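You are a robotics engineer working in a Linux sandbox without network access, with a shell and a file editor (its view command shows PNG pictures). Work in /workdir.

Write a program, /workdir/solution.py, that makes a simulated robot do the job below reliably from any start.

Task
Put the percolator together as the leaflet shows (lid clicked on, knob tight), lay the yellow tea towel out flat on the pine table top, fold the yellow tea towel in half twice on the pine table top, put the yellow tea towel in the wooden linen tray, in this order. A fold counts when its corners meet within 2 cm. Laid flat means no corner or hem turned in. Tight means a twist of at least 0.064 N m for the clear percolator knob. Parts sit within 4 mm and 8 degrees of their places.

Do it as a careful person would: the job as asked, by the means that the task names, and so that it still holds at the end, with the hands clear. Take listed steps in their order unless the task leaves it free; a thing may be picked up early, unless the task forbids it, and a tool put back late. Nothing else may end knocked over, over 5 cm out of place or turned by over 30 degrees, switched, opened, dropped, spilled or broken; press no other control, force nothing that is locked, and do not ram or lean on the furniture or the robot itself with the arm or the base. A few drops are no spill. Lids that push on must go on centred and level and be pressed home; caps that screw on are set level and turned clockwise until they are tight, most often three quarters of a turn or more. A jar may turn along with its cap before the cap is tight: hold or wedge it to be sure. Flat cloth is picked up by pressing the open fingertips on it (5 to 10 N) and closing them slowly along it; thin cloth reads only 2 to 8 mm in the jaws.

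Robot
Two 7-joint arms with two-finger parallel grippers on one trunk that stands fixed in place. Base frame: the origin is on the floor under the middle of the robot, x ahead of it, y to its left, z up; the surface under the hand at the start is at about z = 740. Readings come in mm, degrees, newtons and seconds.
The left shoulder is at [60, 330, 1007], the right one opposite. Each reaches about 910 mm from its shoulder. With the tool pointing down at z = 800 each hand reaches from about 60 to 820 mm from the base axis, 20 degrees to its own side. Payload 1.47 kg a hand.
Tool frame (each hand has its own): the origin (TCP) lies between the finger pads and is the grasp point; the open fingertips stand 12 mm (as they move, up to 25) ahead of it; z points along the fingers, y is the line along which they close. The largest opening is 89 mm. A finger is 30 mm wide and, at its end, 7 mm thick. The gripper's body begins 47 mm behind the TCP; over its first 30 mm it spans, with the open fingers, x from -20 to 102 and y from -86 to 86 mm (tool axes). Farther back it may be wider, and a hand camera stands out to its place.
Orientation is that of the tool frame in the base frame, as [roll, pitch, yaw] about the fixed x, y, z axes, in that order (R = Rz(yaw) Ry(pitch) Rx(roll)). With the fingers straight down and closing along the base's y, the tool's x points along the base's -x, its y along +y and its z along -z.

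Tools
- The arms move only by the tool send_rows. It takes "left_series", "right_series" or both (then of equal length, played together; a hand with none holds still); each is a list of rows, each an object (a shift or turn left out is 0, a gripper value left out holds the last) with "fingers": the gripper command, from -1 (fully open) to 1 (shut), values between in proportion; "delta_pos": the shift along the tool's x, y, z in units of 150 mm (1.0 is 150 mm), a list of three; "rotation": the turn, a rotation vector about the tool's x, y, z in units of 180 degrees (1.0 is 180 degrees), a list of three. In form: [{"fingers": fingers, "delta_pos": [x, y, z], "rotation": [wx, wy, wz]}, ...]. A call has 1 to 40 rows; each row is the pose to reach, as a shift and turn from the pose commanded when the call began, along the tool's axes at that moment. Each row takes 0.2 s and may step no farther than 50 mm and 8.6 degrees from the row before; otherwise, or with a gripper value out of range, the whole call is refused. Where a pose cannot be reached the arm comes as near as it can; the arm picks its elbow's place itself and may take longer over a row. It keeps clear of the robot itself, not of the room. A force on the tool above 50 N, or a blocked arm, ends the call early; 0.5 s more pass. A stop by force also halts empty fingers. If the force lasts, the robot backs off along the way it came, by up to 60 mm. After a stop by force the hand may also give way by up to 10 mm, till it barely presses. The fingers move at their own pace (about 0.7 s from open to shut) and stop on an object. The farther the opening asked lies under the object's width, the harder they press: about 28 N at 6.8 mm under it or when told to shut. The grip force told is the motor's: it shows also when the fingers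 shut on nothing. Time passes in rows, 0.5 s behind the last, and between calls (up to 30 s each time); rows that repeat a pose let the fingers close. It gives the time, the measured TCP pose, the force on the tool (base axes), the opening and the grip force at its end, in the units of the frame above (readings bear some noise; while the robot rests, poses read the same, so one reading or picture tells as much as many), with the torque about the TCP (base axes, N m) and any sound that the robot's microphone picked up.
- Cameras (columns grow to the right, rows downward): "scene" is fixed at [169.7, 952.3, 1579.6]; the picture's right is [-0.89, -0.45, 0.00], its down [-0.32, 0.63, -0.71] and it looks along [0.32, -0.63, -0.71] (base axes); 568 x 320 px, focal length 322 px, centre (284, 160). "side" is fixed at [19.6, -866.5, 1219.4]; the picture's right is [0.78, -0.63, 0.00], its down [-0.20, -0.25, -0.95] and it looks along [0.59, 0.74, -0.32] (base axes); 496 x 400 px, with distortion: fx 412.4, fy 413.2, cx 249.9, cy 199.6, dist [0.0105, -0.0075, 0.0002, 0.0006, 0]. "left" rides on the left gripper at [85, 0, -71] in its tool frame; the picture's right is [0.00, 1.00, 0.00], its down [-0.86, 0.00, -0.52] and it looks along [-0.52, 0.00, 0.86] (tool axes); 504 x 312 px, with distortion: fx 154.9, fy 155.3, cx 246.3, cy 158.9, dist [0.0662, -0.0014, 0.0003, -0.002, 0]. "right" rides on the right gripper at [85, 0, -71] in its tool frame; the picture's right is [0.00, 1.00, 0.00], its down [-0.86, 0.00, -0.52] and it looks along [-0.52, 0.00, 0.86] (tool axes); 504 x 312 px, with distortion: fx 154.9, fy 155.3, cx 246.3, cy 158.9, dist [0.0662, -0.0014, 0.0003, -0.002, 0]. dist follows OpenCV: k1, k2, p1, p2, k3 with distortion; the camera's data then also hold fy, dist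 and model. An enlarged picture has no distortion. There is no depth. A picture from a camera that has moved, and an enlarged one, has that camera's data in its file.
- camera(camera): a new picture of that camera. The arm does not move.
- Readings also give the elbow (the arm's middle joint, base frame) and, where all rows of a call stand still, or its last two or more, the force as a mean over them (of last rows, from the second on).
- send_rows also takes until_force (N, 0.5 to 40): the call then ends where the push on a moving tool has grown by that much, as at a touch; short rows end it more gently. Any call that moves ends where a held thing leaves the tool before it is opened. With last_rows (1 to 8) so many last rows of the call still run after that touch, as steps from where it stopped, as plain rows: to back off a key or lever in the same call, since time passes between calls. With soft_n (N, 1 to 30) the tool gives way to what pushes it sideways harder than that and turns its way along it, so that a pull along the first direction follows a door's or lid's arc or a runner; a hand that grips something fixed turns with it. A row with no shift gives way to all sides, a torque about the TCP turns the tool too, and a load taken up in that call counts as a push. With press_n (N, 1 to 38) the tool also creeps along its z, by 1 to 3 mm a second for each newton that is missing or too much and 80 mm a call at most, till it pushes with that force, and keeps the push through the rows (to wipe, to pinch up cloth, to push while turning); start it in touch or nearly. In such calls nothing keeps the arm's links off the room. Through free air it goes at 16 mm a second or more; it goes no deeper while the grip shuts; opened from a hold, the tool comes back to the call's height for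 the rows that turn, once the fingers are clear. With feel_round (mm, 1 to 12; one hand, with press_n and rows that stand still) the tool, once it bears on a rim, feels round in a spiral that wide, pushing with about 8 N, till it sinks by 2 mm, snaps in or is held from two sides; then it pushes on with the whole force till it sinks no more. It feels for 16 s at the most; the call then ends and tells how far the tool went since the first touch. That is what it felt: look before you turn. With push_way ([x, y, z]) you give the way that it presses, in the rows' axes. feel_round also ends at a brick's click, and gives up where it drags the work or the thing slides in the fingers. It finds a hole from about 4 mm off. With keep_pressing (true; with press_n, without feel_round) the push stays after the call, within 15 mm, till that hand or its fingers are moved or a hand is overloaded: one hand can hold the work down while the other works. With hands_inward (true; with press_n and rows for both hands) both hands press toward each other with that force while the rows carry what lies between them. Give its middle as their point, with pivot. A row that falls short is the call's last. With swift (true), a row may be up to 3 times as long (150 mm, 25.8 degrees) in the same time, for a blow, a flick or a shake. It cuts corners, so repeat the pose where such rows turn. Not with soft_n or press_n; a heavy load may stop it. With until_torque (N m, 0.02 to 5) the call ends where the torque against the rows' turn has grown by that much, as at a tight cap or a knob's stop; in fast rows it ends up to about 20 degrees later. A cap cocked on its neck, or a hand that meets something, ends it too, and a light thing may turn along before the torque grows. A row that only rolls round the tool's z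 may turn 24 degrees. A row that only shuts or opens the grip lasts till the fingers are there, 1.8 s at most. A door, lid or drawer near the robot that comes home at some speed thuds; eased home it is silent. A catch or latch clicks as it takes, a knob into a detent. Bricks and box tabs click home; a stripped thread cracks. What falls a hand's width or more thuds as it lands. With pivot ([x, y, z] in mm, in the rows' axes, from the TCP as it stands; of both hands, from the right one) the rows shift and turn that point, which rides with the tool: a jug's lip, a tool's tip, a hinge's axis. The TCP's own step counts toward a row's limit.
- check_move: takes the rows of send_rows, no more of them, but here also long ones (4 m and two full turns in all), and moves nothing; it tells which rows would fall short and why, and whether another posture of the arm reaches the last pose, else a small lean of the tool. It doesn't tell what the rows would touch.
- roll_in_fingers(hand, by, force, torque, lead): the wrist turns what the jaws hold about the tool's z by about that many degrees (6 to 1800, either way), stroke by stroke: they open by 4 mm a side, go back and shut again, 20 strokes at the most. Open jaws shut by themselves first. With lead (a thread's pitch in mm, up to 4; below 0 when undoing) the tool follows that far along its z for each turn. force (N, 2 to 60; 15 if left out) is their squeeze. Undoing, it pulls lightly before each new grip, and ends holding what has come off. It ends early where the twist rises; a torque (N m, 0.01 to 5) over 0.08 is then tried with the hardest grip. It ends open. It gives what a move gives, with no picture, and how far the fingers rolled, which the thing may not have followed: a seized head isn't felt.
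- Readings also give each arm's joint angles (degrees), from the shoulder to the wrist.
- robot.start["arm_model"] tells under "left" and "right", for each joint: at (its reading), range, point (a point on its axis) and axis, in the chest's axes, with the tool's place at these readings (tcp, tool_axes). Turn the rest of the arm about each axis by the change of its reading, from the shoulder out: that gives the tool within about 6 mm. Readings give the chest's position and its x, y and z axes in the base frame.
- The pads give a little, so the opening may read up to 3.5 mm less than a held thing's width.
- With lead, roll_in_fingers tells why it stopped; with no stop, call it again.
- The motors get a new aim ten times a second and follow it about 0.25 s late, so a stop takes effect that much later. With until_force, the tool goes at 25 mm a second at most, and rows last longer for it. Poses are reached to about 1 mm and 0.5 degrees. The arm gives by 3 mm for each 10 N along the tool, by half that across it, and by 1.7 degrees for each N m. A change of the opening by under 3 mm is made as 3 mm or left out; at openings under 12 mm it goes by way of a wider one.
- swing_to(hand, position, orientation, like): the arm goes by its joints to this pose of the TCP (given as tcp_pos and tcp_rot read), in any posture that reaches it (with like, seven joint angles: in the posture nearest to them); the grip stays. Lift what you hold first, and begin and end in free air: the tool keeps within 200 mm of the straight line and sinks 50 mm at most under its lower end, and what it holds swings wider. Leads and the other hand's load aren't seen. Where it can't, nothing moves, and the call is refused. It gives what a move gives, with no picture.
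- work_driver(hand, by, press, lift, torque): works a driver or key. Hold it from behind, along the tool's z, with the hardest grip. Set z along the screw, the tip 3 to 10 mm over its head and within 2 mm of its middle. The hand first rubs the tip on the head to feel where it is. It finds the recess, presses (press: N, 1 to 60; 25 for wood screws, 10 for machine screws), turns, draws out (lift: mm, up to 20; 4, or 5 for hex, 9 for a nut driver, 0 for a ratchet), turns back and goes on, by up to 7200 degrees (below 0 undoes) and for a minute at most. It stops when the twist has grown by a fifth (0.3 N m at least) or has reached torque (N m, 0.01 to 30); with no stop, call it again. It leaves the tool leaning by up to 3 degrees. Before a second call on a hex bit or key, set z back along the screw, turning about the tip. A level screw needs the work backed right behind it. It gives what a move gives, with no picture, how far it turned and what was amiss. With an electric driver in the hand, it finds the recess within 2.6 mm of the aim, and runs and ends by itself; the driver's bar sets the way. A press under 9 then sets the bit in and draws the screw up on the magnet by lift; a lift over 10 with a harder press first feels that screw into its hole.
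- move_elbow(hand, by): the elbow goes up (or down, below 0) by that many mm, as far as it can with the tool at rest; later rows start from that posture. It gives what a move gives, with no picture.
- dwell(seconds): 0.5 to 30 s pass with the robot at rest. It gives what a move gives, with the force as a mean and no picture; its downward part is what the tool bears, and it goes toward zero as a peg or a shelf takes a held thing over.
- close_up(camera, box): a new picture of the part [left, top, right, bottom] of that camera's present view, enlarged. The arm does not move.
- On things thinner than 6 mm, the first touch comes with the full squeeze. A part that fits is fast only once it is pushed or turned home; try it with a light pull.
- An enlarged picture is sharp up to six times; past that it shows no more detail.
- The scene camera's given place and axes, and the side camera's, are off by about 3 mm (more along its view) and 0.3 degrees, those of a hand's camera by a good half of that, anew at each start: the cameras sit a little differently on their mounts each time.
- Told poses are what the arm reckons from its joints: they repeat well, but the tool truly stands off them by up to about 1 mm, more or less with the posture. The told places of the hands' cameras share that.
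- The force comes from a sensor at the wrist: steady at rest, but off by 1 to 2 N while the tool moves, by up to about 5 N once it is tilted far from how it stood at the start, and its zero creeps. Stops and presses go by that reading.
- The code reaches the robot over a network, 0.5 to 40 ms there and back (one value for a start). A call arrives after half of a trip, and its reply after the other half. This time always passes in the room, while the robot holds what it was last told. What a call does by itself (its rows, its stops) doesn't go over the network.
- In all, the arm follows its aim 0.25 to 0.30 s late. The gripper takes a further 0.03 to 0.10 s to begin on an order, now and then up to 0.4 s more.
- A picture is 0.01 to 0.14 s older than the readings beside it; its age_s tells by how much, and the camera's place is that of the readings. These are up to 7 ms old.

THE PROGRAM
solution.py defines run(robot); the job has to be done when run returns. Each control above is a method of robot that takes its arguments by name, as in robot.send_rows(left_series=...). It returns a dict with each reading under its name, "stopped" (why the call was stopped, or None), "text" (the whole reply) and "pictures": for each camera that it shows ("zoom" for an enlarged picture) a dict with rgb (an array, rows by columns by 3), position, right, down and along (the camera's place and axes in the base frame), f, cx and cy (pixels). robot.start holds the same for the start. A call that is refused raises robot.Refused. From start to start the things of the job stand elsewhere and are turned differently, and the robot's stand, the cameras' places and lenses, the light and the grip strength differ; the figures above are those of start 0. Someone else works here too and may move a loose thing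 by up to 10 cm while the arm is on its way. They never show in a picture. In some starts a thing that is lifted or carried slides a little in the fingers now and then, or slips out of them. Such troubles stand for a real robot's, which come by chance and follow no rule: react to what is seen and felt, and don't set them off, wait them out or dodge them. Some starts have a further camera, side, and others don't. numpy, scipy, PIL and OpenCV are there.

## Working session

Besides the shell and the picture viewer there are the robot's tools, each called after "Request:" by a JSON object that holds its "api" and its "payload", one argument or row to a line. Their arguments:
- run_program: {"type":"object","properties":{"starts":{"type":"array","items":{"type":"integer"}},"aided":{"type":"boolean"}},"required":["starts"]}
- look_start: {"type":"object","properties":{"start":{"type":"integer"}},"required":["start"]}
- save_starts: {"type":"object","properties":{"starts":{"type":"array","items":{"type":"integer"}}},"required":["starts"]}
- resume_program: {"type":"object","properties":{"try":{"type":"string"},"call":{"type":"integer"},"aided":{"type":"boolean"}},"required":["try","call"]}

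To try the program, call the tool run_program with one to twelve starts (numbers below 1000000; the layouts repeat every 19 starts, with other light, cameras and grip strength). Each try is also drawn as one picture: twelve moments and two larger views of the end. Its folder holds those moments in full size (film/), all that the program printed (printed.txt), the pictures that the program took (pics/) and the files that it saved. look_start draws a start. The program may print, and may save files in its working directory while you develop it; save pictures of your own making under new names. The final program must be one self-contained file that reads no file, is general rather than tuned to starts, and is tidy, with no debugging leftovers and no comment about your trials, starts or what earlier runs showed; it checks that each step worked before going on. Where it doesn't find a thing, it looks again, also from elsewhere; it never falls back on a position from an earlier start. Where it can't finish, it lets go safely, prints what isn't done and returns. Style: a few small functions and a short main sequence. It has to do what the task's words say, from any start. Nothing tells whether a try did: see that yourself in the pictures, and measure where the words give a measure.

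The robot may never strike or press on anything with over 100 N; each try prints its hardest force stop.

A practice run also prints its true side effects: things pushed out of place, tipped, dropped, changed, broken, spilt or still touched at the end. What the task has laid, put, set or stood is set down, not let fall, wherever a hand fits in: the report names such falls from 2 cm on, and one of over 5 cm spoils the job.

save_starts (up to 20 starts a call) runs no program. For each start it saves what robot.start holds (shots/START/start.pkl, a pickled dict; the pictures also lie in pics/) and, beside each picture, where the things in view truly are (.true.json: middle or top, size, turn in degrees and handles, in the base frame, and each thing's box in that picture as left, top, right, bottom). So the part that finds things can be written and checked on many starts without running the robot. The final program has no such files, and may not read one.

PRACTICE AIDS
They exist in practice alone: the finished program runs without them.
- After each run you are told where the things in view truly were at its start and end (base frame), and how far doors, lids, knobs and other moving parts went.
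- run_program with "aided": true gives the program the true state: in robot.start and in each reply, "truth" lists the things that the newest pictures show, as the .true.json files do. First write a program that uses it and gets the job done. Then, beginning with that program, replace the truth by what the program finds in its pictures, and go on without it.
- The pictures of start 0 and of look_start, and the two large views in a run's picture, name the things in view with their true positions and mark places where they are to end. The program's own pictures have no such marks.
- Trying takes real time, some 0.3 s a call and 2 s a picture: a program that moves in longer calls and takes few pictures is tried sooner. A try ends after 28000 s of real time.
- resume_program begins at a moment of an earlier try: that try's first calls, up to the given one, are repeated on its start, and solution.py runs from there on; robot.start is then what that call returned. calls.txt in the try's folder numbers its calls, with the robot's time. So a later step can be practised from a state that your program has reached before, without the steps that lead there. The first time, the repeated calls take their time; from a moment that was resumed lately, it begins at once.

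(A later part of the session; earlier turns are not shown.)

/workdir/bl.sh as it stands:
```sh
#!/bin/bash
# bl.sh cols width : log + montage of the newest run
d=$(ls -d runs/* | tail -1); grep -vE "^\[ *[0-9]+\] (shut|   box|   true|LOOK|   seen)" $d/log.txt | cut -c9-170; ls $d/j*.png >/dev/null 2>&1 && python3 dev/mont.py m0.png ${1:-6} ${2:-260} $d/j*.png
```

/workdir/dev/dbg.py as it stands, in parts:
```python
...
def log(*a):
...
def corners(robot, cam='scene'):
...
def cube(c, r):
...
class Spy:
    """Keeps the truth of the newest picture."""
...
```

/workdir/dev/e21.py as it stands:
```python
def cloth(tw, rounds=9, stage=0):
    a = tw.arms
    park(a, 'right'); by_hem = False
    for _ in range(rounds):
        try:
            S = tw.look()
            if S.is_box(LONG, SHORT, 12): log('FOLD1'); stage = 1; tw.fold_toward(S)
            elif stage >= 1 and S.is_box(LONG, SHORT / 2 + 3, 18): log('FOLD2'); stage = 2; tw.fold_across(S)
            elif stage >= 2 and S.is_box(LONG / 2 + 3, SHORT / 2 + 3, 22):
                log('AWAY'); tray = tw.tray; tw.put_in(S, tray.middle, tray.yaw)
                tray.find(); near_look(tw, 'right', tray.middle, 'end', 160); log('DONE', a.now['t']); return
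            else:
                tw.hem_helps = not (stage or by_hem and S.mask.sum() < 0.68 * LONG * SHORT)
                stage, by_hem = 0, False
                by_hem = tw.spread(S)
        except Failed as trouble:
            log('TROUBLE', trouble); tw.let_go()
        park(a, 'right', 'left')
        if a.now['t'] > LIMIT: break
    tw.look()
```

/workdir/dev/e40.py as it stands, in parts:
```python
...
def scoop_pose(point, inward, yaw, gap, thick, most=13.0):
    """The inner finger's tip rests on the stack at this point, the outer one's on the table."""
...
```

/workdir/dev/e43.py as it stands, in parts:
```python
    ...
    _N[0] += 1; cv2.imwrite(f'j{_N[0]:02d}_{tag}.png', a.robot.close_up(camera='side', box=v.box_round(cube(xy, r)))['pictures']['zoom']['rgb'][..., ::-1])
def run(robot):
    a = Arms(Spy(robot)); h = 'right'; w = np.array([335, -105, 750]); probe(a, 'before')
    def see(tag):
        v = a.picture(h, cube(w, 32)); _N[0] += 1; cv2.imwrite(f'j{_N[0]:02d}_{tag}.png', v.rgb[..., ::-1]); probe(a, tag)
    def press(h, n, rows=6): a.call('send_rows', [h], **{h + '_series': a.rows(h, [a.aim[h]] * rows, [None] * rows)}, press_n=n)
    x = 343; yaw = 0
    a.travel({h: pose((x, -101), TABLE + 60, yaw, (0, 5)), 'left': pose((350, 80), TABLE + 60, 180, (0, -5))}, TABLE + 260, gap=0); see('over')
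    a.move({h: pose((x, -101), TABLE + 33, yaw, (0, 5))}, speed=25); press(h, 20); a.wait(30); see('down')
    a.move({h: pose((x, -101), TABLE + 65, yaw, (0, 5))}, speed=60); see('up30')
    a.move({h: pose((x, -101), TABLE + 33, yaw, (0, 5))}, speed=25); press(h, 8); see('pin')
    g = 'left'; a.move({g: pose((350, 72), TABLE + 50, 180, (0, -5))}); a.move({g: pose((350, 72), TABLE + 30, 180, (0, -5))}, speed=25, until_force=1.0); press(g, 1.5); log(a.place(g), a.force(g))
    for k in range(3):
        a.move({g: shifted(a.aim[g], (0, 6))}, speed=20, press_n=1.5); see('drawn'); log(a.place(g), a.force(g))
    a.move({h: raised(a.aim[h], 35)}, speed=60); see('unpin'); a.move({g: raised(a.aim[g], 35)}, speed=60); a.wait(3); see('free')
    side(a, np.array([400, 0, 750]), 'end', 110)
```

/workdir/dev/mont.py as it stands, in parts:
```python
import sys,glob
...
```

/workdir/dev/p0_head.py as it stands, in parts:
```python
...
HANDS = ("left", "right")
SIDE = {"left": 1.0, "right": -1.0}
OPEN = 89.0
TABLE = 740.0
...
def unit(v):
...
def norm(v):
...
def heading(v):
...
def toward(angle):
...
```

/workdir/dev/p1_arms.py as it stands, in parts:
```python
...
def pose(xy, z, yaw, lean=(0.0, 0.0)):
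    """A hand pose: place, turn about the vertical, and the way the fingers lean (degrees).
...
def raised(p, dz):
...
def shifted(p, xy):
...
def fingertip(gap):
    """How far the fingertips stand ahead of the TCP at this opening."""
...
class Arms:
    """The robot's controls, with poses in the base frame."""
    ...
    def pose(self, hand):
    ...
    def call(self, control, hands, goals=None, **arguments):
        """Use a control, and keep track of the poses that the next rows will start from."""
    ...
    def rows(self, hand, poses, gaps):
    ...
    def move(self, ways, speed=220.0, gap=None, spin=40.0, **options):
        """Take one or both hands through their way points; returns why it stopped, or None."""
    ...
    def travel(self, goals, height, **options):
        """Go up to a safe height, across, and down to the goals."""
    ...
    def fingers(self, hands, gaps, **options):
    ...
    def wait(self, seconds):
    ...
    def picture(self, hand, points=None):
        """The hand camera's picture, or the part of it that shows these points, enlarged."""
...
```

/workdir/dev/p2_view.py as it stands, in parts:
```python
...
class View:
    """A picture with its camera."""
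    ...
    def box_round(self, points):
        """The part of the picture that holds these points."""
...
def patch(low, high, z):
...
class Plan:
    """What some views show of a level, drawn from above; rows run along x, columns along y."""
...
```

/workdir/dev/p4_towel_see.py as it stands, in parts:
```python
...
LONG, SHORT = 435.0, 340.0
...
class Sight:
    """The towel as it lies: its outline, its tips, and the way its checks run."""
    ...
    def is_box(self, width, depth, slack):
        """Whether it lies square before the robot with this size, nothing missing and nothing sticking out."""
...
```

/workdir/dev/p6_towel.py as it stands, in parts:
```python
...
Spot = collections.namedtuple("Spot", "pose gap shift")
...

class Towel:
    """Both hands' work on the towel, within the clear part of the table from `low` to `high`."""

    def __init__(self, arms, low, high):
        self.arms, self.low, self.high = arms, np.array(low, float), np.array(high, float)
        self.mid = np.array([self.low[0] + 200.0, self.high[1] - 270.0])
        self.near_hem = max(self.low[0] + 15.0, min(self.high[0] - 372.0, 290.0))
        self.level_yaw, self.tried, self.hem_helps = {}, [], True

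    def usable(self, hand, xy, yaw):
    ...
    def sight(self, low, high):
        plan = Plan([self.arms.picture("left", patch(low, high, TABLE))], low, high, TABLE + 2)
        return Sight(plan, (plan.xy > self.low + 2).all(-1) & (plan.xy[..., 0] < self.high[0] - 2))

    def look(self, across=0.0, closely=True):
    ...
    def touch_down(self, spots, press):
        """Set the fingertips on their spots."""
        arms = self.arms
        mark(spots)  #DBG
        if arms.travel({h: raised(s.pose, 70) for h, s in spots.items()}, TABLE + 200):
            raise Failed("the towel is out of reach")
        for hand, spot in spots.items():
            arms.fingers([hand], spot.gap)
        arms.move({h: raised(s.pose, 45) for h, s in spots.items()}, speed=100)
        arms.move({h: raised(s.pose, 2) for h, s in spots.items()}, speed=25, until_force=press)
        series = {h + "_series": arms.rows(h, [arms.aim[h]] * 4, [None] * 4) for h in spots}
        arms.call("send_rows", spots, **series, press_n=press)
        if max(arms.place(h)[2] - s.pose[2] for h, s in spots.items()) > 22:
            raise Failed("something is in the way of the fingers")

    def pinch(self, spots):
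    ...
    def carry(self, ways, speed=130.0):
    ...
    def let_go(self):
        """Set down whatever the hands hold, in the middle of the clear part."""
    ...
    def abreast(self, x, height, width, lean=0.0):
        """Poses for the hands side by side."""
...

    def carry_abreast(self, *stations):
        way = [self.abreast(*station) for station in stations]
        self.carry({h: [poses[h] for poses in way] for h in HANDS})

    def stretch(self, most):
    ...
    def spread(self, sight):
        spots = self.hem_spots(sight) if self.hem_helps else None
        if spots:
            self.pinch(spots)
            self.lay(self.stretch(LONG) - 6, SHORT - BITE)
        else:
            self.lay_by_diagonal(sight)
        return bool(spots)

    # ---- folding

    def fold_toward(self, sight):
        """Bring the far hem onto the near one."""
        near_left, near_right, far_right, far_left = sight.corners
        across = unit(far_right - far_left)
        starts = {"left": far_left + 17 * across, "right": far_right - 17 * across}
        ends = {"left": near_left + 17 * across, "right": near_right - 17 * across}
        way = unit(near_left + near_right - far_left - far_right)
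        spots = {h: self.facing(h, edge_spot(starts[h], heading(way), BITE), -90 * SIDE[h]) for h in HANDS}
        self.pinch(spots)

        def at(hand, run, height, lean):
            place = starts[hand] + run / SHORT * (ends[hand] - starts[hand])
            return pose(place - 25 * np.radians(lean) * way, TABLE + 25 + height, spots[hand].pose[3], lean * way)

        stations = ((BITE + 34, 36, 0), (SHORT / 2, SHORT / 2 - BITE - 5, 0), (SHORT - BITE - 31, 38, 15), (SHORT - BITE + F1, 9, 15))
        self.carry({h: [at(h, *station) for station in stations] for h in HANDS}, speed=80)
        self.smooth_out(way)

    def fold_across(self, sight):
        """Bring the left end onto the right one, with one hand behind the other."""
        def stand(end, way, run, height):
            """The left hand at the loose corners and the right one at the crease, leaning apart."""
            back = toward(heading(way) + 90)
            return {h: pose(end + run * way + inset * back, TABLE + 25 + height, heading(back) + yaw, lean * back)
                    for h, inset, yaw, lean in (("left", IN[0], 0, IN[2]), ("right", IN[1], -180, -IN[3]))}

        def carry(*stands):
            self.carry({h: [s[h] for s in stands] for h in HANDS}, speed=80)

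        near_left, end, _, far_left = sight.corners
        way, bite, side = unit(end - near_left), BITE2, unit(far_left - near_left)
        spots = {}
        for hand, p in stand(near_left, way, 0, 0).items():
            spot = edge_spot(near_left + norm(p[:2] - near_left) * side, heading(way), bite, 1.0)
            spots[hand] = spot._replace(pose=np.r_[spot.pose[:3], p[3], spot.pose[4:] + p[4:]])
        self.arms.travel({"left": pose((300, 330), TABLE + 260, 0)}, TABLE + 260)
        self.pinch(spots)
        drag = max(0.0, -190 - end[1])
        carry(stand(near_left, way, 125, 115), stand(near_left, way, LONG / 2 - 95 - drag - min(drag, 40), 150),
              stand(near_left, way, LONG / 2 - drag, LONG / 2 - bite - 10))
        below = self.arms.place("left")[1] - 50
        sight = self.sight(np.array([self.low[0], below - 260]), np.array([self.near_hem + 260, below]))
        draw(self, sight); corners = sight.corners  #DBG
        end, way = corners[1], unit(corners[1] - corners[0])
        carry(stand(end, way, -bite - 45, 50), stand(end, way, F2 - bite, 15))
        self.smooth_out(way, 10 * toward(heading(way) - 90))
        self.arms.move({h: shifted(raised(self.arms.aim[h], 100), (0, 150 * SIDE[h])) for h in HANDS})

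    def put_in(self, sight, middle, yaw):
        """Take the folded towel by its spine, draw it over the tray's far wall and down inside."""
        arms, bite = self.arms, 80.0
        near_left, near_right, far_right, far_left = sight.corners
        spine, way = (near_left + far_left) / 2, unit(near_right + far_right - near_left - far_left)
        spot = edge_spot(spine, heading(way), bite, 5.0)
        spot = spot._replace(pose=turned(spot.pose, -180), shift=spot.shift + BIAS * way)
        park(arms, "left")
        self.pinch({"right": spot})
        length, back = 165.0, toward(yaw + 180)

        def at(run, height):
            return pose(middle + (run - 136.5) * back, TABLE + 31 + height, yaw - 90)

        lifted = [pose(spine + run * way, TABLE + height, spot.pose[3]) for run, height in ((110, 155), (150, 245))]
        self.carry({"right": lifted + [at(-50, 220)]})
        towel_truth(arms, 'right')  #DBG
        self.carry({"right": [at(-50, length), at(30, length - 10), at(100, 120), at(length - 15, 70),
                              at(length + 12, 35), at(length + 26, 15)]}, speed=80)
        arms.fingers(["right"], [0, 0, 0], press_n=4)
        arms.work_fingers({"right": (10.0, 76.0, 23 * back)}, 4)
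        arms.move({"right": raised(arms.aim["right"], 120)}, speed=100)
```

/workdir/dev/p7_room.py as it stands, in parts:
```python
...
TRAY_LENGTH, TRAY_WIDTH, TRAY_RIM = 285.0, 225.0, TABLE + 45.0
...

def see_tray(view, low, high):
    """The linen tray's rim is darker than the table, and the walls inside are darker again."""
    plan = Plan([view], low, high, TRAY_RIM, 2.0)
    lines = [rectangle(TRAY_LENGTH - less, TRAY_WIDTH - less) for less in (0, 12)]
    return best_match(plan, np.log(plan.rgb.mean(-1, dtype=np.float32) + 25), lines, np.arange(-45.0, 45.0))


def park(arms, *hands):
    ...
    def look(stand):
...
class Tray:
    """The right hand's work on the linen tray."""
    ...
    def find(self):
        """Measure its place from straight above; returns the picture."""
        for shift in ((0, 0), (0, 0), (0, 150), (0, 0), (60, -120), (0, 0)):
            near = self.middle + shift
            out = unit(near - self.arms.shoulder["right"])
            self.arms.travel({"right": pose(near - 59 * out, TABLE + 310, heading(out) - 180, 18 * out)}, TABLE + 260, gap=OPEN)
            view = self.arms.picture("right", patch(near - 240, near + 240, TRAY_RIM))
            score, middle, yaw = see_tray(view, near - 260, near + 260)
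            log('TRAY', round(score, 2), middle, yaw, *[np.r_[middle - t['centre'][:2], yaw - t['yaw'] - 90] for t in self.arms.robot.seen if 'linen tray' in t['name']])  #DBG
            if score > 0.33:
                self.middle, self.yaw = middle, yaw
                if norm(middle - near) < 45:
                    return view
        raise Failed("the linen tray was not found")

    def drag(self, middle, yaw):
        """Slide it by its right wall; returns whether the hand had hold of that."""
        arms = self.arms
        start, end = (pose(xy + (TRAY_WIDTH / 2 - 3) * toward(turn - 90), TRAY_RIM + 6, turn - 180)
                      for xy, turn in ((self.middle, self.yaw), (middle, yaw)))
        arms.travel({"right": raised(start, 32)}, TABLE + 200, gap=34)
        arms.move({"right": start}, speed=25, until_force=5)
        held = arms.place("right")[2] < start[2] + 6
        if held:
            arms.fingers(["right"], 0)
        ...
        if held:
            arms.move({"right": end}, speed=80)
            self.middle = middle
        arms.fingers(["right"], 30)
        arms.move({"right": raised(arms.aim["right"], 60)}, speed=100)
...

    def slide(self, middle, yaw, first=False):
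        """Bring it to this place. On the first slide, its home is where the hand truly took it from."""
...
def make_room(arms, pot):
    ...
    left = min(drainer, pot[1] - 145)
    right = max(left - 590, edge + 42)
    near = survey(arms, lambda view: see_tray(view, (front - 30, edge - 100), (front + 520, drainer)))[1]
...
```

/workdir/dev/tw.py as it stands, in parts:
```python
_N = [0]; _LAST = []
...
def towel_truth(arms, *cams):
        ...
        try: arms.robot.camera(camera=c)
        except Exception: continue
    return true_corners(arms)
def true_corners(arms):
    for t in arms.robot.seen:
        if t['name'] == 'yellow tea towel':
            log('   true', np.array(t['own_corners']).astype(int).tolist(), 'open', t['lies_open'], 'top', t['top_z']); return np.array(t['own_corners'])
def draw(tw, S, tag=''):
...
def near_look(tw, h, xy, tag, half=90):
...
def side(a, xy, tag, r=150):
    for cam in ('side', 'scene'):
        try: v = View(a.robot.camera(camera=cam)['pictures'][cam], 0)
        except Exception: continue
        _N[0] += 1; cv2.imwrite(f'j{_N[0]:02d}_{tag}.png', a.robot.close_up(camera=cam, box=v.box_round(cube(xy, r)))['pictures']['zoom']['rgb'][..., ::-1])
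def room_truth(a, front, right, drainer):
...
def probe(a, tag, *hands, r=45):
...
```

View /workdir/m0.png

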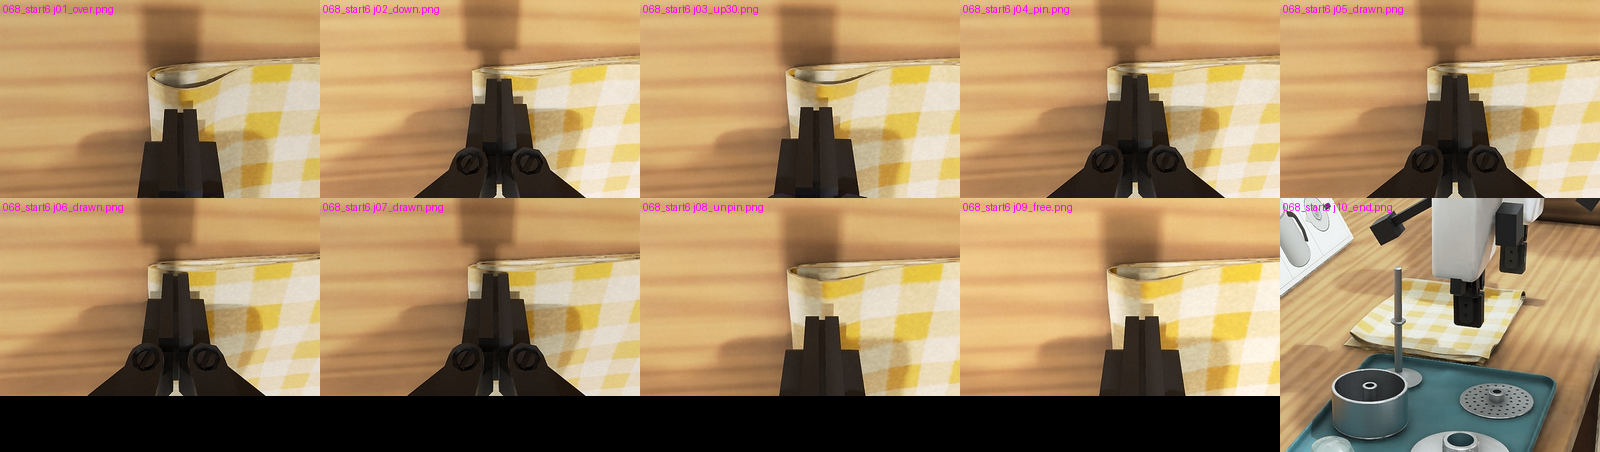

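```bash
cd /workdir; cat dev/t9.py; python3 dev/t9.py; sed -n 1,232p dev/p5_percolator.py | grep -n "def \|places" 
```

```text
import sys; sys.path.insert(0,'/workdir/dev')
from off import *
for s in range(19):
    T=things(s); g=lambda n,k='centre':T[n].get(k) if n in T else [np.nan]*3; y=lambda n:T[n]['yaw']+90 if n in T else np.nan
    t=g('pine table top','top'); F=g('percolator leaflet'); D=g('draining tray'); P=g('percolator pot'); L=g('wooden linen tray'); W=g('yellow tea towel')
    a=np.radians(y('draining tray'))
    print(f"{s:2d} x0 {t[0]-405:.0f} y0 {t[1]:4.0f} | leaf {F[0]-96.5:.0f} {F[1]:4.0f} {y('percolator leaflet'):3.0f} | drain {D[1]-135*np.cos(a)-105*abs(np.sin(a)):4.0f} x {D[0]:.0f} | pot {P[0]:.0f} {P[1]:.0f} {y('percolator pot')-90:4.0f} | linen {L[0]:.0f} {L[1]:.0f} {y('wooden linen tray'):3.0f} | towel {W[0]:.0f} {W[1]:.0f}")
 0 x0 265 y0   98 | leaf 674   98   0 | drain  275 x 415 | pot 642 453 -110 | linen 506 -154  -2 | towel 495 66
 1 x0 nan y0  nan | leaf 564  111  -5 | drain  263 x 343 | pot 595 433  -15 | linen 448 -256   8 | towel 445 68
 2 x0 215 y0  -52 | leaf nan  nan nan | drain   81 x 373 | pot 570 303   85 | linen 427 -305  24 | towel 436 -98
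 3 x0 265 y0   -2 | leaf nan  nan nan | drain  164 x 406 | pot 641 378  130 | linen nan nan nan | towel 508 -11
 4 x0 265 y0   -2 | leaf 670  -23  -1 | drain  171 x 387 | pot 597 314  -53 | linen 485 -324   5 | towel 431 -59
 5 x0 215 y0   98 | leaf 618  105   1 | drain  281 x 341 | pot 557 432  156 | linen 436 -236  -4 | towel 452 87
 6 x0 215 y0  -52 | leaf 590  -55  -2 | drain  128 x 343 | pot 581 331  137 | linen 396 -347   4 | towel 452 -98
 7 x0 215 y0   -2 | leaf 600  -21  -3 | drain  144 x 343 | pot 583 284  156 | linen 399 -338  -8 | towel 450 -7
 8 x0 215 y0   -2 | leaf 594   -3   4 | drain  172 x 340 | pot 560 366    5 | linen 447 -363  -1 | towel 485 4
 9 x0 215 y0   -2 | leaf 580   32  -3 | drain  144 x 358 | pot 585 344    6 | linen 409 -358   2 | towel 461 15
10 x0 215 y0   -2 | leaf 604  -25  -2 | drain  155 x 349 | pot 586 320 -130 | linen 379 -332   5 | towel 428 -73
11 x0 215 y0   98 | leaf 616   83  -1 | drain  245 x 373 | pot 592 484   75 | linen 406 -227   0 | towel 403 50
12 x0 215 y0   -2 | leaf 624   -2   0 | drain  198 x 344 | pot 561 339  -48 | linen 452 -253   7 | towel 452 -18
13 x0 215 y0   48 | leaf 624   48   0 | drain  220 x 346 | pot 539 284  103 | linen 421 -290  -7 | towel 446 49
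14 x0 215 y0   98 | leaf 574  143  10 | drain  269 x 378 | pot 592 458  -95 | linen 430 -255  -7 | towel 423 42
15 x0 265 y0   -2 | leaf nan  nan nan | drain  121 x 405 | pot 606 266   86 | linen 463 -290  11 | towel 463 -31
16 x0 215 y0   -2 | leaf 624   -2   0 | drain  195 x 345 | pot 595 311  -80 | linen 416 -283 -26 | towel 385 -25
17 x0 215 y0   48 | leaf 600   47  -3 | drain  243 x 337 | pot 551 424  -40 | linen 386 -236  -6 | towel 483 62
18 x0 nan y0  nan | leaf 570  105   8 | drain  268 x 344 | pot 590 469 -137 | linen 378 -229  -2 | towel 401 71
16:    def __init__(self, arms):
18:        self.places = {}
20:    def upright(self, xy, z, wrist=150.0):
23:    def measure(self, name, near, reach=12.0, level=False, drops=(0.0,)):
30:    def look_down(self, xy, height):
36:    def likely_places(self, name):
38:        if name in self.places:
39:            yield self.places[name]
45:            for other in PARTS.keys() - self.places.keys() - {name}:
46:                self.places[other] = best_places(views, RINGS[other], TABLE + 4.0)[0]
47:            yield from best_places(views, RINGS[name], z)
49:    def find(self, name, height=TABLE + 165):
50:        for near in self.likely_places(name):
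54:                self.places[name] = foot
58:    def calibrate(self):
69:        self.places["pot"] = second + shift
72:    def pick(self, name):
89:    def holds(self, name):
92:    def check_hold(self, name):
96:    def target(self, name, height):
99:            self.places.setdefault("lid on", self.places["pot"] + [0, 0, PARTS["lid"][3]])
106:    def stem_tip(self, pot):
110:    def lower(self, name, hang):
131:    def click_lid(self):
138:    def regrip_knob(self, stand):
143:        arms.move({"left": self.upright(self.places["lid on"], height)})
144:        axis, share = self.measure("lid's rim", self.places["lid on"], reach=8.0, level=True)
145:        axis = self.places["lid on"] = axis if share > 0.5 else self.places["lid on"]
150:    def twist(self, angle, spin, press, **options):
159:    def is_tight(self):
167:    def screw_knob(self):
168:        total, stand = 0.0, self.places["lid on"]
178:    def let_go(self, name):
182:    def put_back(self, name, hang):
185:            stand = self.upright(self.places[name], self.places[name][2] + hang)
190:    def is_home(self, name):
191:        pot, seat = self.places["pot"], TABLE + PARTS[name][3]
196:    def fit(self, name):
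212:def persist(step, *arguments, tries=4):
223:def assemble_percolator(arms):
```

```bash
cd /workdir && cp dev/p6_towel.py dev/old3_p6.py && python3 - <<'E'
s=open('dev/p6_towel.py').read()
s=s[:s.index('    # ---- folding')]
s=s.replace('''class Towel:
''','''def scoop_pose(point, inward, yaw, gap):
    """The inner fingertip bears on the folded towel at this point, and the outer one on the table beside it."""
    tilt, way, ahead = min(np.arcsin(STACK / (gap + 7)), np.radians(13)), toward(inward), fingertip(gap)
    return pose(point - (ahead * np.sin(tilt) + gap / 2 * np.cos(tilt)) * way,
                TABLE + ahead * np.cos(tilt) + (gap / 2 + 7) * np.sin(tilt), yaw, np.degrees(tilt) * way)


def pair(middle, height, span, angle=90.0, lean=0.0, spin=0.0):
    """Poses for hands that hold a line of the towel between them; a spin of 180 turns their cameras outward."""
    return {h: pose(middle + SIDE[h] * span / 2 * toward(angle), TABLE + height, angle - 90 + SIDE[h] * (90 + spin),
                    lean * toward(angle - 90)) for h in HANDS}


class Towel:
''')
s=s.replace('''        self.mid = np.array([self.low[0] + 200.0, self.high[1] - 270.0])
''','''        self.mid = np.array([self.low[0] + 200.0, max(self.high[1] - 270.0, (self.high[1] + self.low[1]) / 2 + 10)])
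''')
s=s.replace('''    def carry_abreast(self, *stations):
        way = [self.abreast(*station) for station in stations]
        self.carry({h: [poses[h] for poses in way] for h in HANDS})
''','''    def carry_both(self, stands, speed=130.0):
        self.carry({h: [poses[h] for poses in stands] for h in HANDS}, speed)

    def carry_abreast(self, *stations):
        self.carry_both([self.abreast(*station) for station in stations])
''')
s=s.replace('''        series = {h + "_series": arms.rows(h, [arms.aim[h]] * 4, [None] * 4) for h in spots}
        arms.call("send_rows", spots, **series, press_n=press)
''','''        arms.fingers(spots, [None] * 4, press_n=press)
''')
s=s.replace('''        return Sight(plan, (plan.xy > self.low + 2).all(-1) & (plan.xy[..., 0] < self.high[0] - 2))
''','''        return Sight(plan, (plan.xy > self.low + 2).all(-1) & (plan.xy[..., 0] < self.high[0] - 2))
''')
s+='''    # ---- folding

    def fold_once(self, sight):
        """Lift the towel by the middles of its short hems, and draw it over the table's edge with both halves hanging."""
        arms, edge = self.arms, self.low[0]
        near_left, near_right, far_right, far_left = sight.corners
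        left, right = (near_left + far_left) / 2, (near_right + far_right) / 2
        middle, span, angle = (left + right) / 2, norm(left - right) - 38, heading(left - right)
        self.pinch({h: Spot(p, 48.0, np.zeros(2)) for h, p in pair(middle, fingertip(48), span, angle).items()})

        def at(run, height, lean=0.0):
            return pair(np.array([edge + run, min(self.high[1] - 255, -60)]), height, span - 2, lean=lean)

        self.carry_both([pair(middle, 215, span - 2, angle), at(-30, 215, -22)])
        arms.wait(1.0)
        self.carry_both([at(-30, 145, -22), at(90, 95), at(225, 48), at(265, 31)], 100)
        probe(arms, 'half')  #DBG
        ends = arms.aim["left"][:2], arms.aim["right"][:2]
        arms.fingers(["left"], 24)
        arms.fingers(["right"], 16)
        arms.move({"left": raised(arms.aim["left"], 40)}, speed=60)
        return ends

    def fold_again(self, left, right):
        """Lead the crease's right end, which still stands between the fingers, round by the near side onto its left end."""
        arms = self.arms
        park(arms, "left")
        arms.fingers(["right"], [0, 0])
        probe(arms, 'regrip', 'right')  #DBG
        middle, radius = (left + right) / 2, norm(left - right) / 2
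        way = [pose(middle + np.sqrt(radius ** 2 - (height - 31) ** 2) * toward(-90 - turn), TABLE + height, -90 - turn)
               for turn, height in ((12, 62), (35, 90), (62, 105), (90, 110), (118, 105), (145, 90), (168, 66))]
        self.carry({"right": way + [pose(left + SET, TABLE + height, -270) for height in (50, 37)]}, speed=100)
        arms.fingers(["right"], 24)
        arms.move({"right": raised(arms.aim["right"], 40)}, speed=60)

    def smooth(self, sight, floor=TABLE):
        """Hold the fold down at its open end, and stroke the top layers taut toward the loose corners."""
        arms = self.arms
        loose, fold, closed, _ = sight.corners
        along, back = unit(loose - fold), unit(closed - fold)
        tips = {"right": pose(fold + 10 * along + 17 * back, floor + 31, heading(back), 5 * along),
                "left": pose(loose - 42 * along + 28 * back, floor + 31, heading(back) + 180, -5 * along)}
        arms.travel({h: raised(p, 35) for h, p in tips.items()}, TABLE + 200, gap=0)
        for hand, press in (("right", 8.0), ("left", 1.5)):
            arms.move({hand: raised(tips[hand], 3)}, speed=25, until_force=press)
            arms.fingers([hand], [None] * 5, press_n=press)
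        arms.move({"left": shifted(arms.aim["left"], 18 * along)}, speed=15, press_n=1.5)
        for hand in ("right", "left"):
            arms.move({hand: raised(arms.aim[hand], 45)}, speed=60)

    # ---- putting it away

    def scoop(self, sight):
        """Take all four layers at both ends of the crease."""
        arms = self.arms
        _, _, right, left = sight.corners
        along = unit(left - right)
        inward, gaps = heading(along) + 90, np.r_[np.linspace(60, 14, 12), 5, 5, 5]
        points = {"left": left - 26 * along + 52 * toward(inward), "right": right + 26 * along + 52 * toward(inward)}
        strokes = {h: np.array([scoop_pose(points[h], inward, inward - 180 + 270 * SIDE[h], gap) for gap in gaps])
                   for h in HANDS}
        self.touch_down({h: Spot(strokes[h][0], gaps[0], np.zeros(2)) for h in HANDS}, 24)
        probe(arms, 'down', *HANDS)  #DBG
        series = {}
        for hand, stroke in strokes.items():
            stroke[:, 2] += arms.aim[hand][2] - stroke[0, 2] - 0.3 * (fingertip(gaps) - fingertip(gaps[0]))
            series[hand + "_series"] = arms.rows(hand, np.r_[stroke[1:], stroke[-1:]], np.where(gaps < 13, 0.0, gaps))
        arms.call("send_rows", HANDS, **series, press_n=24)
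        self.carry({h: raised(arms.aim[h], 25) for h in HANDS}, speed=60)
        probe(arms, 'lift', *HANDS)  #DBG

    def put_in(self, sight, middle, yaw):
        """Let the folded towel hang by its crease, and draw it over the tray's near wall and down inside."""
        arms = self.arms
        self.scoop(sight)
        left, right = arms.aim["left"][:2], arms.aim["right"][:2]
        start, span, angle = (left + right) / 2, norm(left - right), heading(left - right)
        wall = middle + 5 * toward(yaw) - TRAY_WIDTH / 2 * toward(yaw - 90)

        def at(run, height, lean=0.0):
            return pair(wall + run * toward(yaw - 90), height, span, yaw, lean, 180)

        self.carry_both([pair(start - [run, 0], height, span, angle, 0, 180) for run, height in ((40, 120), (100, 200))]
                        + [at(-45, 230, -15)], 110)
        arms.wait(1.0)
        probe(arms, 'hang'); side(arms, np.r_[wall, 860], 'hang', 130)  #DBG
        self.carry_both([at(-45, 170, -15), at(20, 155), at(70, 120), at(130, 75), at(165, 42), at(165, 38)], 90)
        probe(arms, 'laid')  #DBG
        arms.fingers(HANDS, [21, 30, 40])
        arms.move({h: raised(arms.aim[h], 90) for h in HANDS}, speed=80)

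    def look_in(self, middle):
        """The towel in the tray, seen from as straight above as the left hand gets."""
        arms = self.arms
        out = unit(middle - arms.shoulder["left"])
        arms.travel({"left": pose(middle - 120 * out, TABLE + 300, heading(out) + 180, 25 * out)}, TABLE + 260, gap=OPEN)
        low, high = np.floor(middle - 175), np.floor(middle + 175)
        plan = Plan([arms.picture("left", patch(low, high, TABLE))], low, high, TABLE + 12)
        sight = Sight(plan, plan.seen)
        draw(self, sight)  #DBG
        return sight
'''
open('dev/p6_towel.py','w').write(s)

s=open('dev/p7_room.py').read()
s=s.replace("def see_tray(view, low, high):","def see_tray(view, low, high, yaw=0.0):").replace("lines, np.arange(-45.0, 45.0))","lines, round(yaw) + np.arange(-60.0, 60.0))")
s=s.replace("see_tray(view, near - 260, near + 260)","see_tray(view, near - 260, near + 260, self.yaw)")
s=s.replace('''        start, end = (pose(xy + (TRAY_WIDTH / 2 - 3) * toward(turn - 90), TRAY_RIM + 6, turn - 180)
                      for xy, turn in ((self.middle, self.yaw), (middle, yaw)))
''','''        start, *way = (pose(xy + (TRAY_WIDTH / 2 - 3) * toward(turn - 90), TRAY_RIM + 6, turn - 180)
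                       for xy, turn in zip(np.linspace(self.middle, middle, 7), np.linspace(self.yaw, yaw, 7)))
''').replace('''            arms.move({"right": end}, speed=80)
            self.middle = middle
''','''            arms.move({"right": way}, speed=80, spin=25)
            self.middle, self.yaw = middle, yaw
''').replace("edge + 42","edge + 62")
open('dev/p7_room.py','w').write(s)

open('dev/e21.py','w').write('''def cloth(tw, rounds=9, stage=0):
    a = tw.arms; tray = tw.tray
    park(a, 'right'); by_hem = False
    for _ in range(rounds):
        try:
            S = tw.look()
            if S.is_box(LONG, SHORT, 12):
                log('FOLD1'); stage = 1; park(a, 'left'); ends = tw.fold_once(S); tw.fold_again(*ends); park(a, 'right')
                S = tw.look(); probe(a, 'folded'); near_look(tw, 'left', S.corners.mean(0), 'folded', 140)
                if S.is_box(LONG / 2 + 3, SHORT / 2 + 3, 30):
                    park(a, 'left'); tw.smooth(S); park(a, 'right', 'left'); probe(a, 'smoothed')
                    tray.find(); tray.slide(np.array([410., S.corners[:, 1].min() - 25 - TRAY_LENGTH / 2]), 90.0); park(a, 'right')
                    S = tw.look(); near_look(tw, 'left', S.corners.mean(0), 'smoothed', 140); park(a, 'left')
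                    log('AWAY'); tw.put_in(S, tray.middle, tray.yaw); park(a, 'right', 'left')
                    S = tw.look_in(tray.middle); probe(a, 'in'); near_look(tw, 'left', tray.middle, 'in', 160); park(a, 'left')
                    if S.is_box(LONG / 2 + 3, SHORT / 2 + 3, 30):
                        tw.smooth(S, TABLE + 6); park(a, 'right', 'left'); S = tw.look_in(tray.middle); probe(a, 'end'); near_look(tw, 'left', tray.middle, 'end', 160)
                    log('DONE', a.now['t']); return
            else:
                tw.hem_helps = not (stage or by_hem and S.mask.sum() < 0.68 * LONG * SHORT)
                stage, by_hem = 0, False
                by_hem = tw.spread(S)
        except Failed as trouble:
            log('TROUBLE', trouble); tw.let_go()
        park(a, 'right', 'left')
        if a.now['t'] > LIMIT: break
    tw.look()
BITE = 38.0; LIMIT = 520; STACK = 5.3; SET = np.array([-13., -3.])
''')
open('dev/e44.py','w').write('''def run(robot):
    a = Arms(Spy(robot)); a.camera_shift['left'] = np.array([-2., -0.8, 1.8]); tw = Towel(a, (214, -458), (632, 132))
    park(a, 'left'); tray = tw.tray = Tray(a, np.array([392., -571.])); tray.home = np.array([396., -347.]), 4.0
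    cloth(tw, 1)
    park(a, 'left'); tray.find(); tray.slide(*tray.home); near_look(tw, 'right', tray.middle, 'home', 160); probe(a, 'home'); park(a, 'right')
''')
s=open('dev/tw.py').read()
s=s.replace("    for cam in ('side', 'scene'):\n        try: v = View(a.robot.camera(camera=cam)['pictures'][cam], 0)\n        except Exception: continue\n        _N[0] += 1; cv2.imwrite(f'j{_N[0]:02d}_{tag}.png', a.robot.close_up(camera=cam, box=v.box_round(cube(xy, r)))['pictures']['zoom']['rgb'][..., ::-1])","    for cam in ('side', 'scene'):\n        try: v = View(a.robot.camera(camera=cam)['pictures'][cam], 0); im = a.robot.close_up(camera=cam, box=v.box_round(cube(xy, r)))['pictures']['zoom']['rgb']\n        except Exception: continue\n        _N[0] += 1; cv2.imwrite(f'j{_N[0]:02d}_{tag}.png', im[..., ::-1]); return")
s=s.replace("        except Exception: continue\n        t = [t for t in a.robot.seen if t['name'] == 'yellow tea towel']\n        if t: break\n    log('P', tag.ljust(7),","        except Exception: continue\n        t = [t for t in a.robot.seen if t['name'] == 'yellow tea towel']\n        if t: break\n    c = np.array(t[0]['own_corners']) if t else np.zeros((4, 3))\n    log('P', tag.ljust(8), '<%d>' % round(np.linalg.norm(c[:, None] - c, axis=2).max()),")
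open('dev/tw.py','w').write(s)
E
grep -n "gaps = np.atleast_1d" dev/p1_arms.py; ./mk.sh p6_towel.py p7_room.py tw.py e21.py e44.py; cat mk.sh
```

```text
128:        gaps = np.atleast_1d(gaps)
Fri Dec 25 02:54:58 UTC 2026
#!/bin/bash
cd /workdir/dev; cat p0_head.py p1_arms.py p2_view.py p3_parts_see.py p4_towel_see.py dbg.py "$@" > ../solution.py; cd ..; python3 -c "import solution"; date
```

Request:
{"api": "resume_program", "payload": {
  "try": "047_start6",
  "call": 141,
  "aided": true
}}

```text
start 6: the program ran to its end; ended at 509 s after 134 calls; force stops 0; side effects: none; picture: runs/069_start6/film.png
truly, at the start (base frame, mm): percolator pot middle [581.0, 331.0, 802.0], turned 137.0 degrees; pump stem middle [401.0, 176.0, 808.0], turned -89.0 degrees; grounds basket middle [397.0, 269.0, 764.0], turned -89.0 degrees; spreader plate middle [291.0, 190.0, 750.0], turned -89.0 degrees; percolator lid middle [294.0, 315.0, 756.0], turned -89.0 degrees; clear percolator knob middle [400.0, 358.0, 758.0], turned -89.0 degrees; yellow tea towel middle [452.0, -98.0, 767.0], its own corners [[369.0, -162.0, 741.0], [423.0, -44.0, 741.0], [389.0, -29.0, 741.0], [539.0, -188.0, 741.0]], 20% lying open; pine table top top [620.0, -52.0, 740.0], turned 90.0 degrees; linen box top [396.0, -347.0, 746.0], turned -86.0 degrees; draining tray middle [343.0, 265.0, 746.0], turned -89.0 degrees; percolator leaflet middle [687.0, -55.0, 873.0], turned -92.0 degrees; wooden linen tray middle [396.0, -347.0, 762.0], turned -86.0 degrees
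truly, at the end (base frame, mm): percolator pot middle [581.0, 331.0, 802.0], turned 137.0 degrees; pump stem middle [401.0, 176.0, 808.0], turned -89.0 degrees; grounds basket middle [397.0, 269.0, 764.0], turned -89.0 degrees; spreader plate middle [291.0, 190.0, 750.0], turned -89.0 degrees; percolator lid middle [294.0, 315.0, 756.0], turned -89.0 degrees; clear percolator knob middle [400.0, 358.0, 758.0], turned -89.0 degrees; yellow tea towel middle [399.0, -14.0, 743.0], its own corners [[335.0, 100.0, 747.0], [323.0, 88.0, 743.0], [323.0, 92.0, 741.0], [322.0, 83.0, 746.0]], 26% lying open; pine table top top [620.0, -52.0, 740.0], turned 90.0 degrees; linen box top [404.0, -346.0, 746.0], turned -86.0 degrees; wooden linen tray middle [404.0, -346.0, 762.0], turned -86.0 degrees; draining tray middle [343.0, 265.0, 746.0], turned -89.0 degrees; swivel spout middle [650.0, 505.0, 792.0], turned -90.0 degrees; nylon bearing ring middle [555.0, 605.0, 744.0], turned -90.0 degrees
```

```bash
cd /workdir && ./bl.sh 6 260
```

```text
TRAY 0.54 [ 392. -577.] 0.0 [ 0. -6.  0.]
FOLD1
P half     <440> 329,-345,747  329,83,743    328,95,741    331,-342,745  |
P regrip   <440> 329,-345,747  329,83,743    328,95,741    331,-342,745  | r 479,-322,771 g2.3 F0 T-0.06,0.04
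P folded   <27> 334,101,749   329,92,743    329,95,741    320,78,749    |
P smoothed <22> 334,102,748   329,93,743    328,95,741    321,84,745    |
TRAY 0.54 [ 392. -577.] 0.0 [ 0. -6.  0.]
wall t 398.2 r [ 391.7 -686.4  791.  -180.     0.1   -0.1] F [0.2 1.1 0.3] gap 6.0 27.3 q [-62  20  15 125  -8  37 -41] 
TRAY 0.58 [ 414.  -297.2] 88.0 [ 4.  -5.2 -2. ]
AWAY
P down     <22> 336,102,748   330,93,743    330,95,741    323,84,745    | l 477,66,761 g63.6 F24 T0.18,0.51 r 473,-98,762 g63.6 F24 T-0.24,0.54
SHORT [('l', array([448,  67, 778]), array([456,  65, 792, 268, -11,   0])), ('r', array([443, -98, 779]), array([ 449,  -96,  792, -271,  -12,    0]))] []
TROUBLE the towel could not be carried on
TRAY 0.57 [ 416.  -299.2] 89.0 [ 6.  -7.2 -1. ]
wall t 493.1 r [ 524.7 -301.4  790.8  -91.    -0.    -0.1] F [-0.4  0.1  0. ] gap 6.0 27.7 q [-36  20  39 129 -22  37 -70] 
TRAY 0.63 [ 404. -347.] 5.0 [ 0. -1.  1.]
P home     <21> 335,100,747   323,88,743    323,92,741    322,83,746    |
```

View /workdir/m0.png

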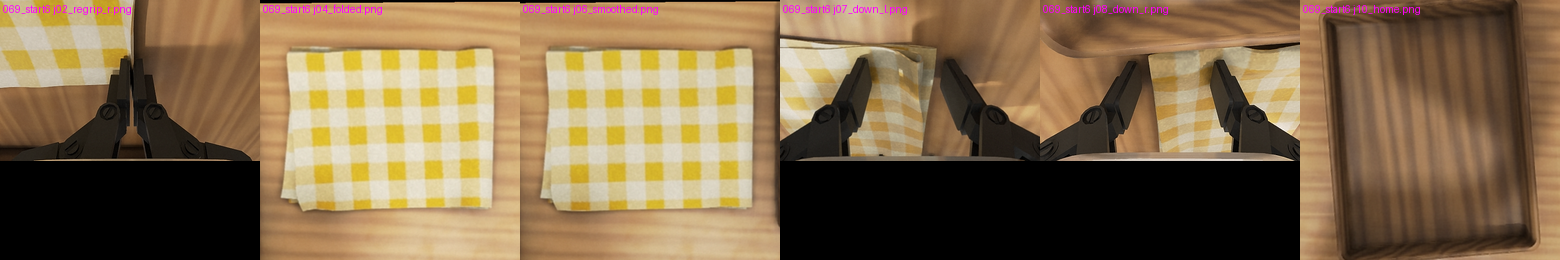

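```bash
cd /workdir; sed -n '150,185p' runs/069_start6/calls.txt | tr '\n' ';'
python3 - <<'E'
s=open('dev/p6_towel.py').read()
s=s.replace('''        self.carry({h: raised(arms.aim[h], 25) for h in HANDS}, speed=60)
        probe(arms, 'lift', *HANDS)''','''        arms.call("send_rows", HANDS, **{h + "_series": arms.rows(h, [raised(arms.aim[h], 10 * k) for k in (1, 2, 3, 3)], [None] * 4)
                                         for h in HANDS})
        probe(arms, 'lift', *HANDS)''')
open('dev/p6_towel.py','w').write(s)
open('dev/e45.py','w').write('''def run(robot):
    a = Arms(Spy(robot)); tw = Towel(a, (214, -458), (632, 132)); h = 'right'
    right = a.aim[h][:2].copy(); middle = np.array([479., -123]); R = norm(right - middle); left = 2 * middle - right; probe(a, 'half')
    def at(turn, height, slack=0, lean=0): return pose(middle + (np.sqrt(R ** 2 - (height - 31) ** 2) - slack) * toward(-90 - turn), TABLE + height, -90 - turn, lean * toward(-180 - turn))
    def arc(hs, **k): return [at(t, z, **k) for t, z in zip((12, 35, 62, 90, 118, 145, 168), hs)]
    base = (62, 90, 105, 110, 105, 90, 66); end = [at(176.5, 50, 2), at(176.5, 37, 3)]
    def back():
        tw.carry({h: arc(base)[::-1] + [at(0, 50), at(0, 33)]}, speed=120); probe(a, 'back')
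    def over(tag, way, speed=100):
        tw.carry({h: way}, speed=speed); probe(a, tag); side(a, np.r_[middle + [-80, 110], 750], tag, 115)
    over('base', arc(base) + end)
    over('lifted', [at(176, 100), at(176, 170), at(176, 100)] + end)
    back(); over('low', arc((48, 58, 62, 62, 62, 58, 50)) + end)
    back(); over('high', arc((80, 130, 170, 185, 170, 130, 80)) + end)
    back(); over('lean', arc(base, lean=-35) + end)
''')
E
./mk.sh p6_towel.py p7_room.py tw.py e21.py e45.py
```

```text
150 291.1 s send_rows;151 291.1 s camera;152 291.1 s close_up;153 291.6 s camera;154 291.6 s close_up;155 295.5 s send_rows;156 296.2 s swing_to;157 299.7 s send_rows;158 300.9 s send_rows;159 302.0 s send_rows;160 303.1 s send_rows;161 305.6 s send_rows;162 306.9 s send_rows;163 311.9 s send_rows;164 313.0 s send_rows;165 317.1 s send_rows;166 318.6 s dwell;167 323.8 s send_rows;168 323.8 s camera;169 324.7 s send_rows;170 325.6 s send_rows;171 327.1 s send_rows;172 331.1 s send_rows;173 332.1 s swing_to;174 333.2 s send_rows;175 333.2 s camera;176 333.2 s camera;177 333.2 s close_up;178 341.1 s send_rows;179 343.0 s send_rows;180 344.6 s send_rows;181 351.7 s send_rows;182 352.7 s swing_to;183 356.2 s send_rows;184 356.2 s camera;185 356.2 s close_up;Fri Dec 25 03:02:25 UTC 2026
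```

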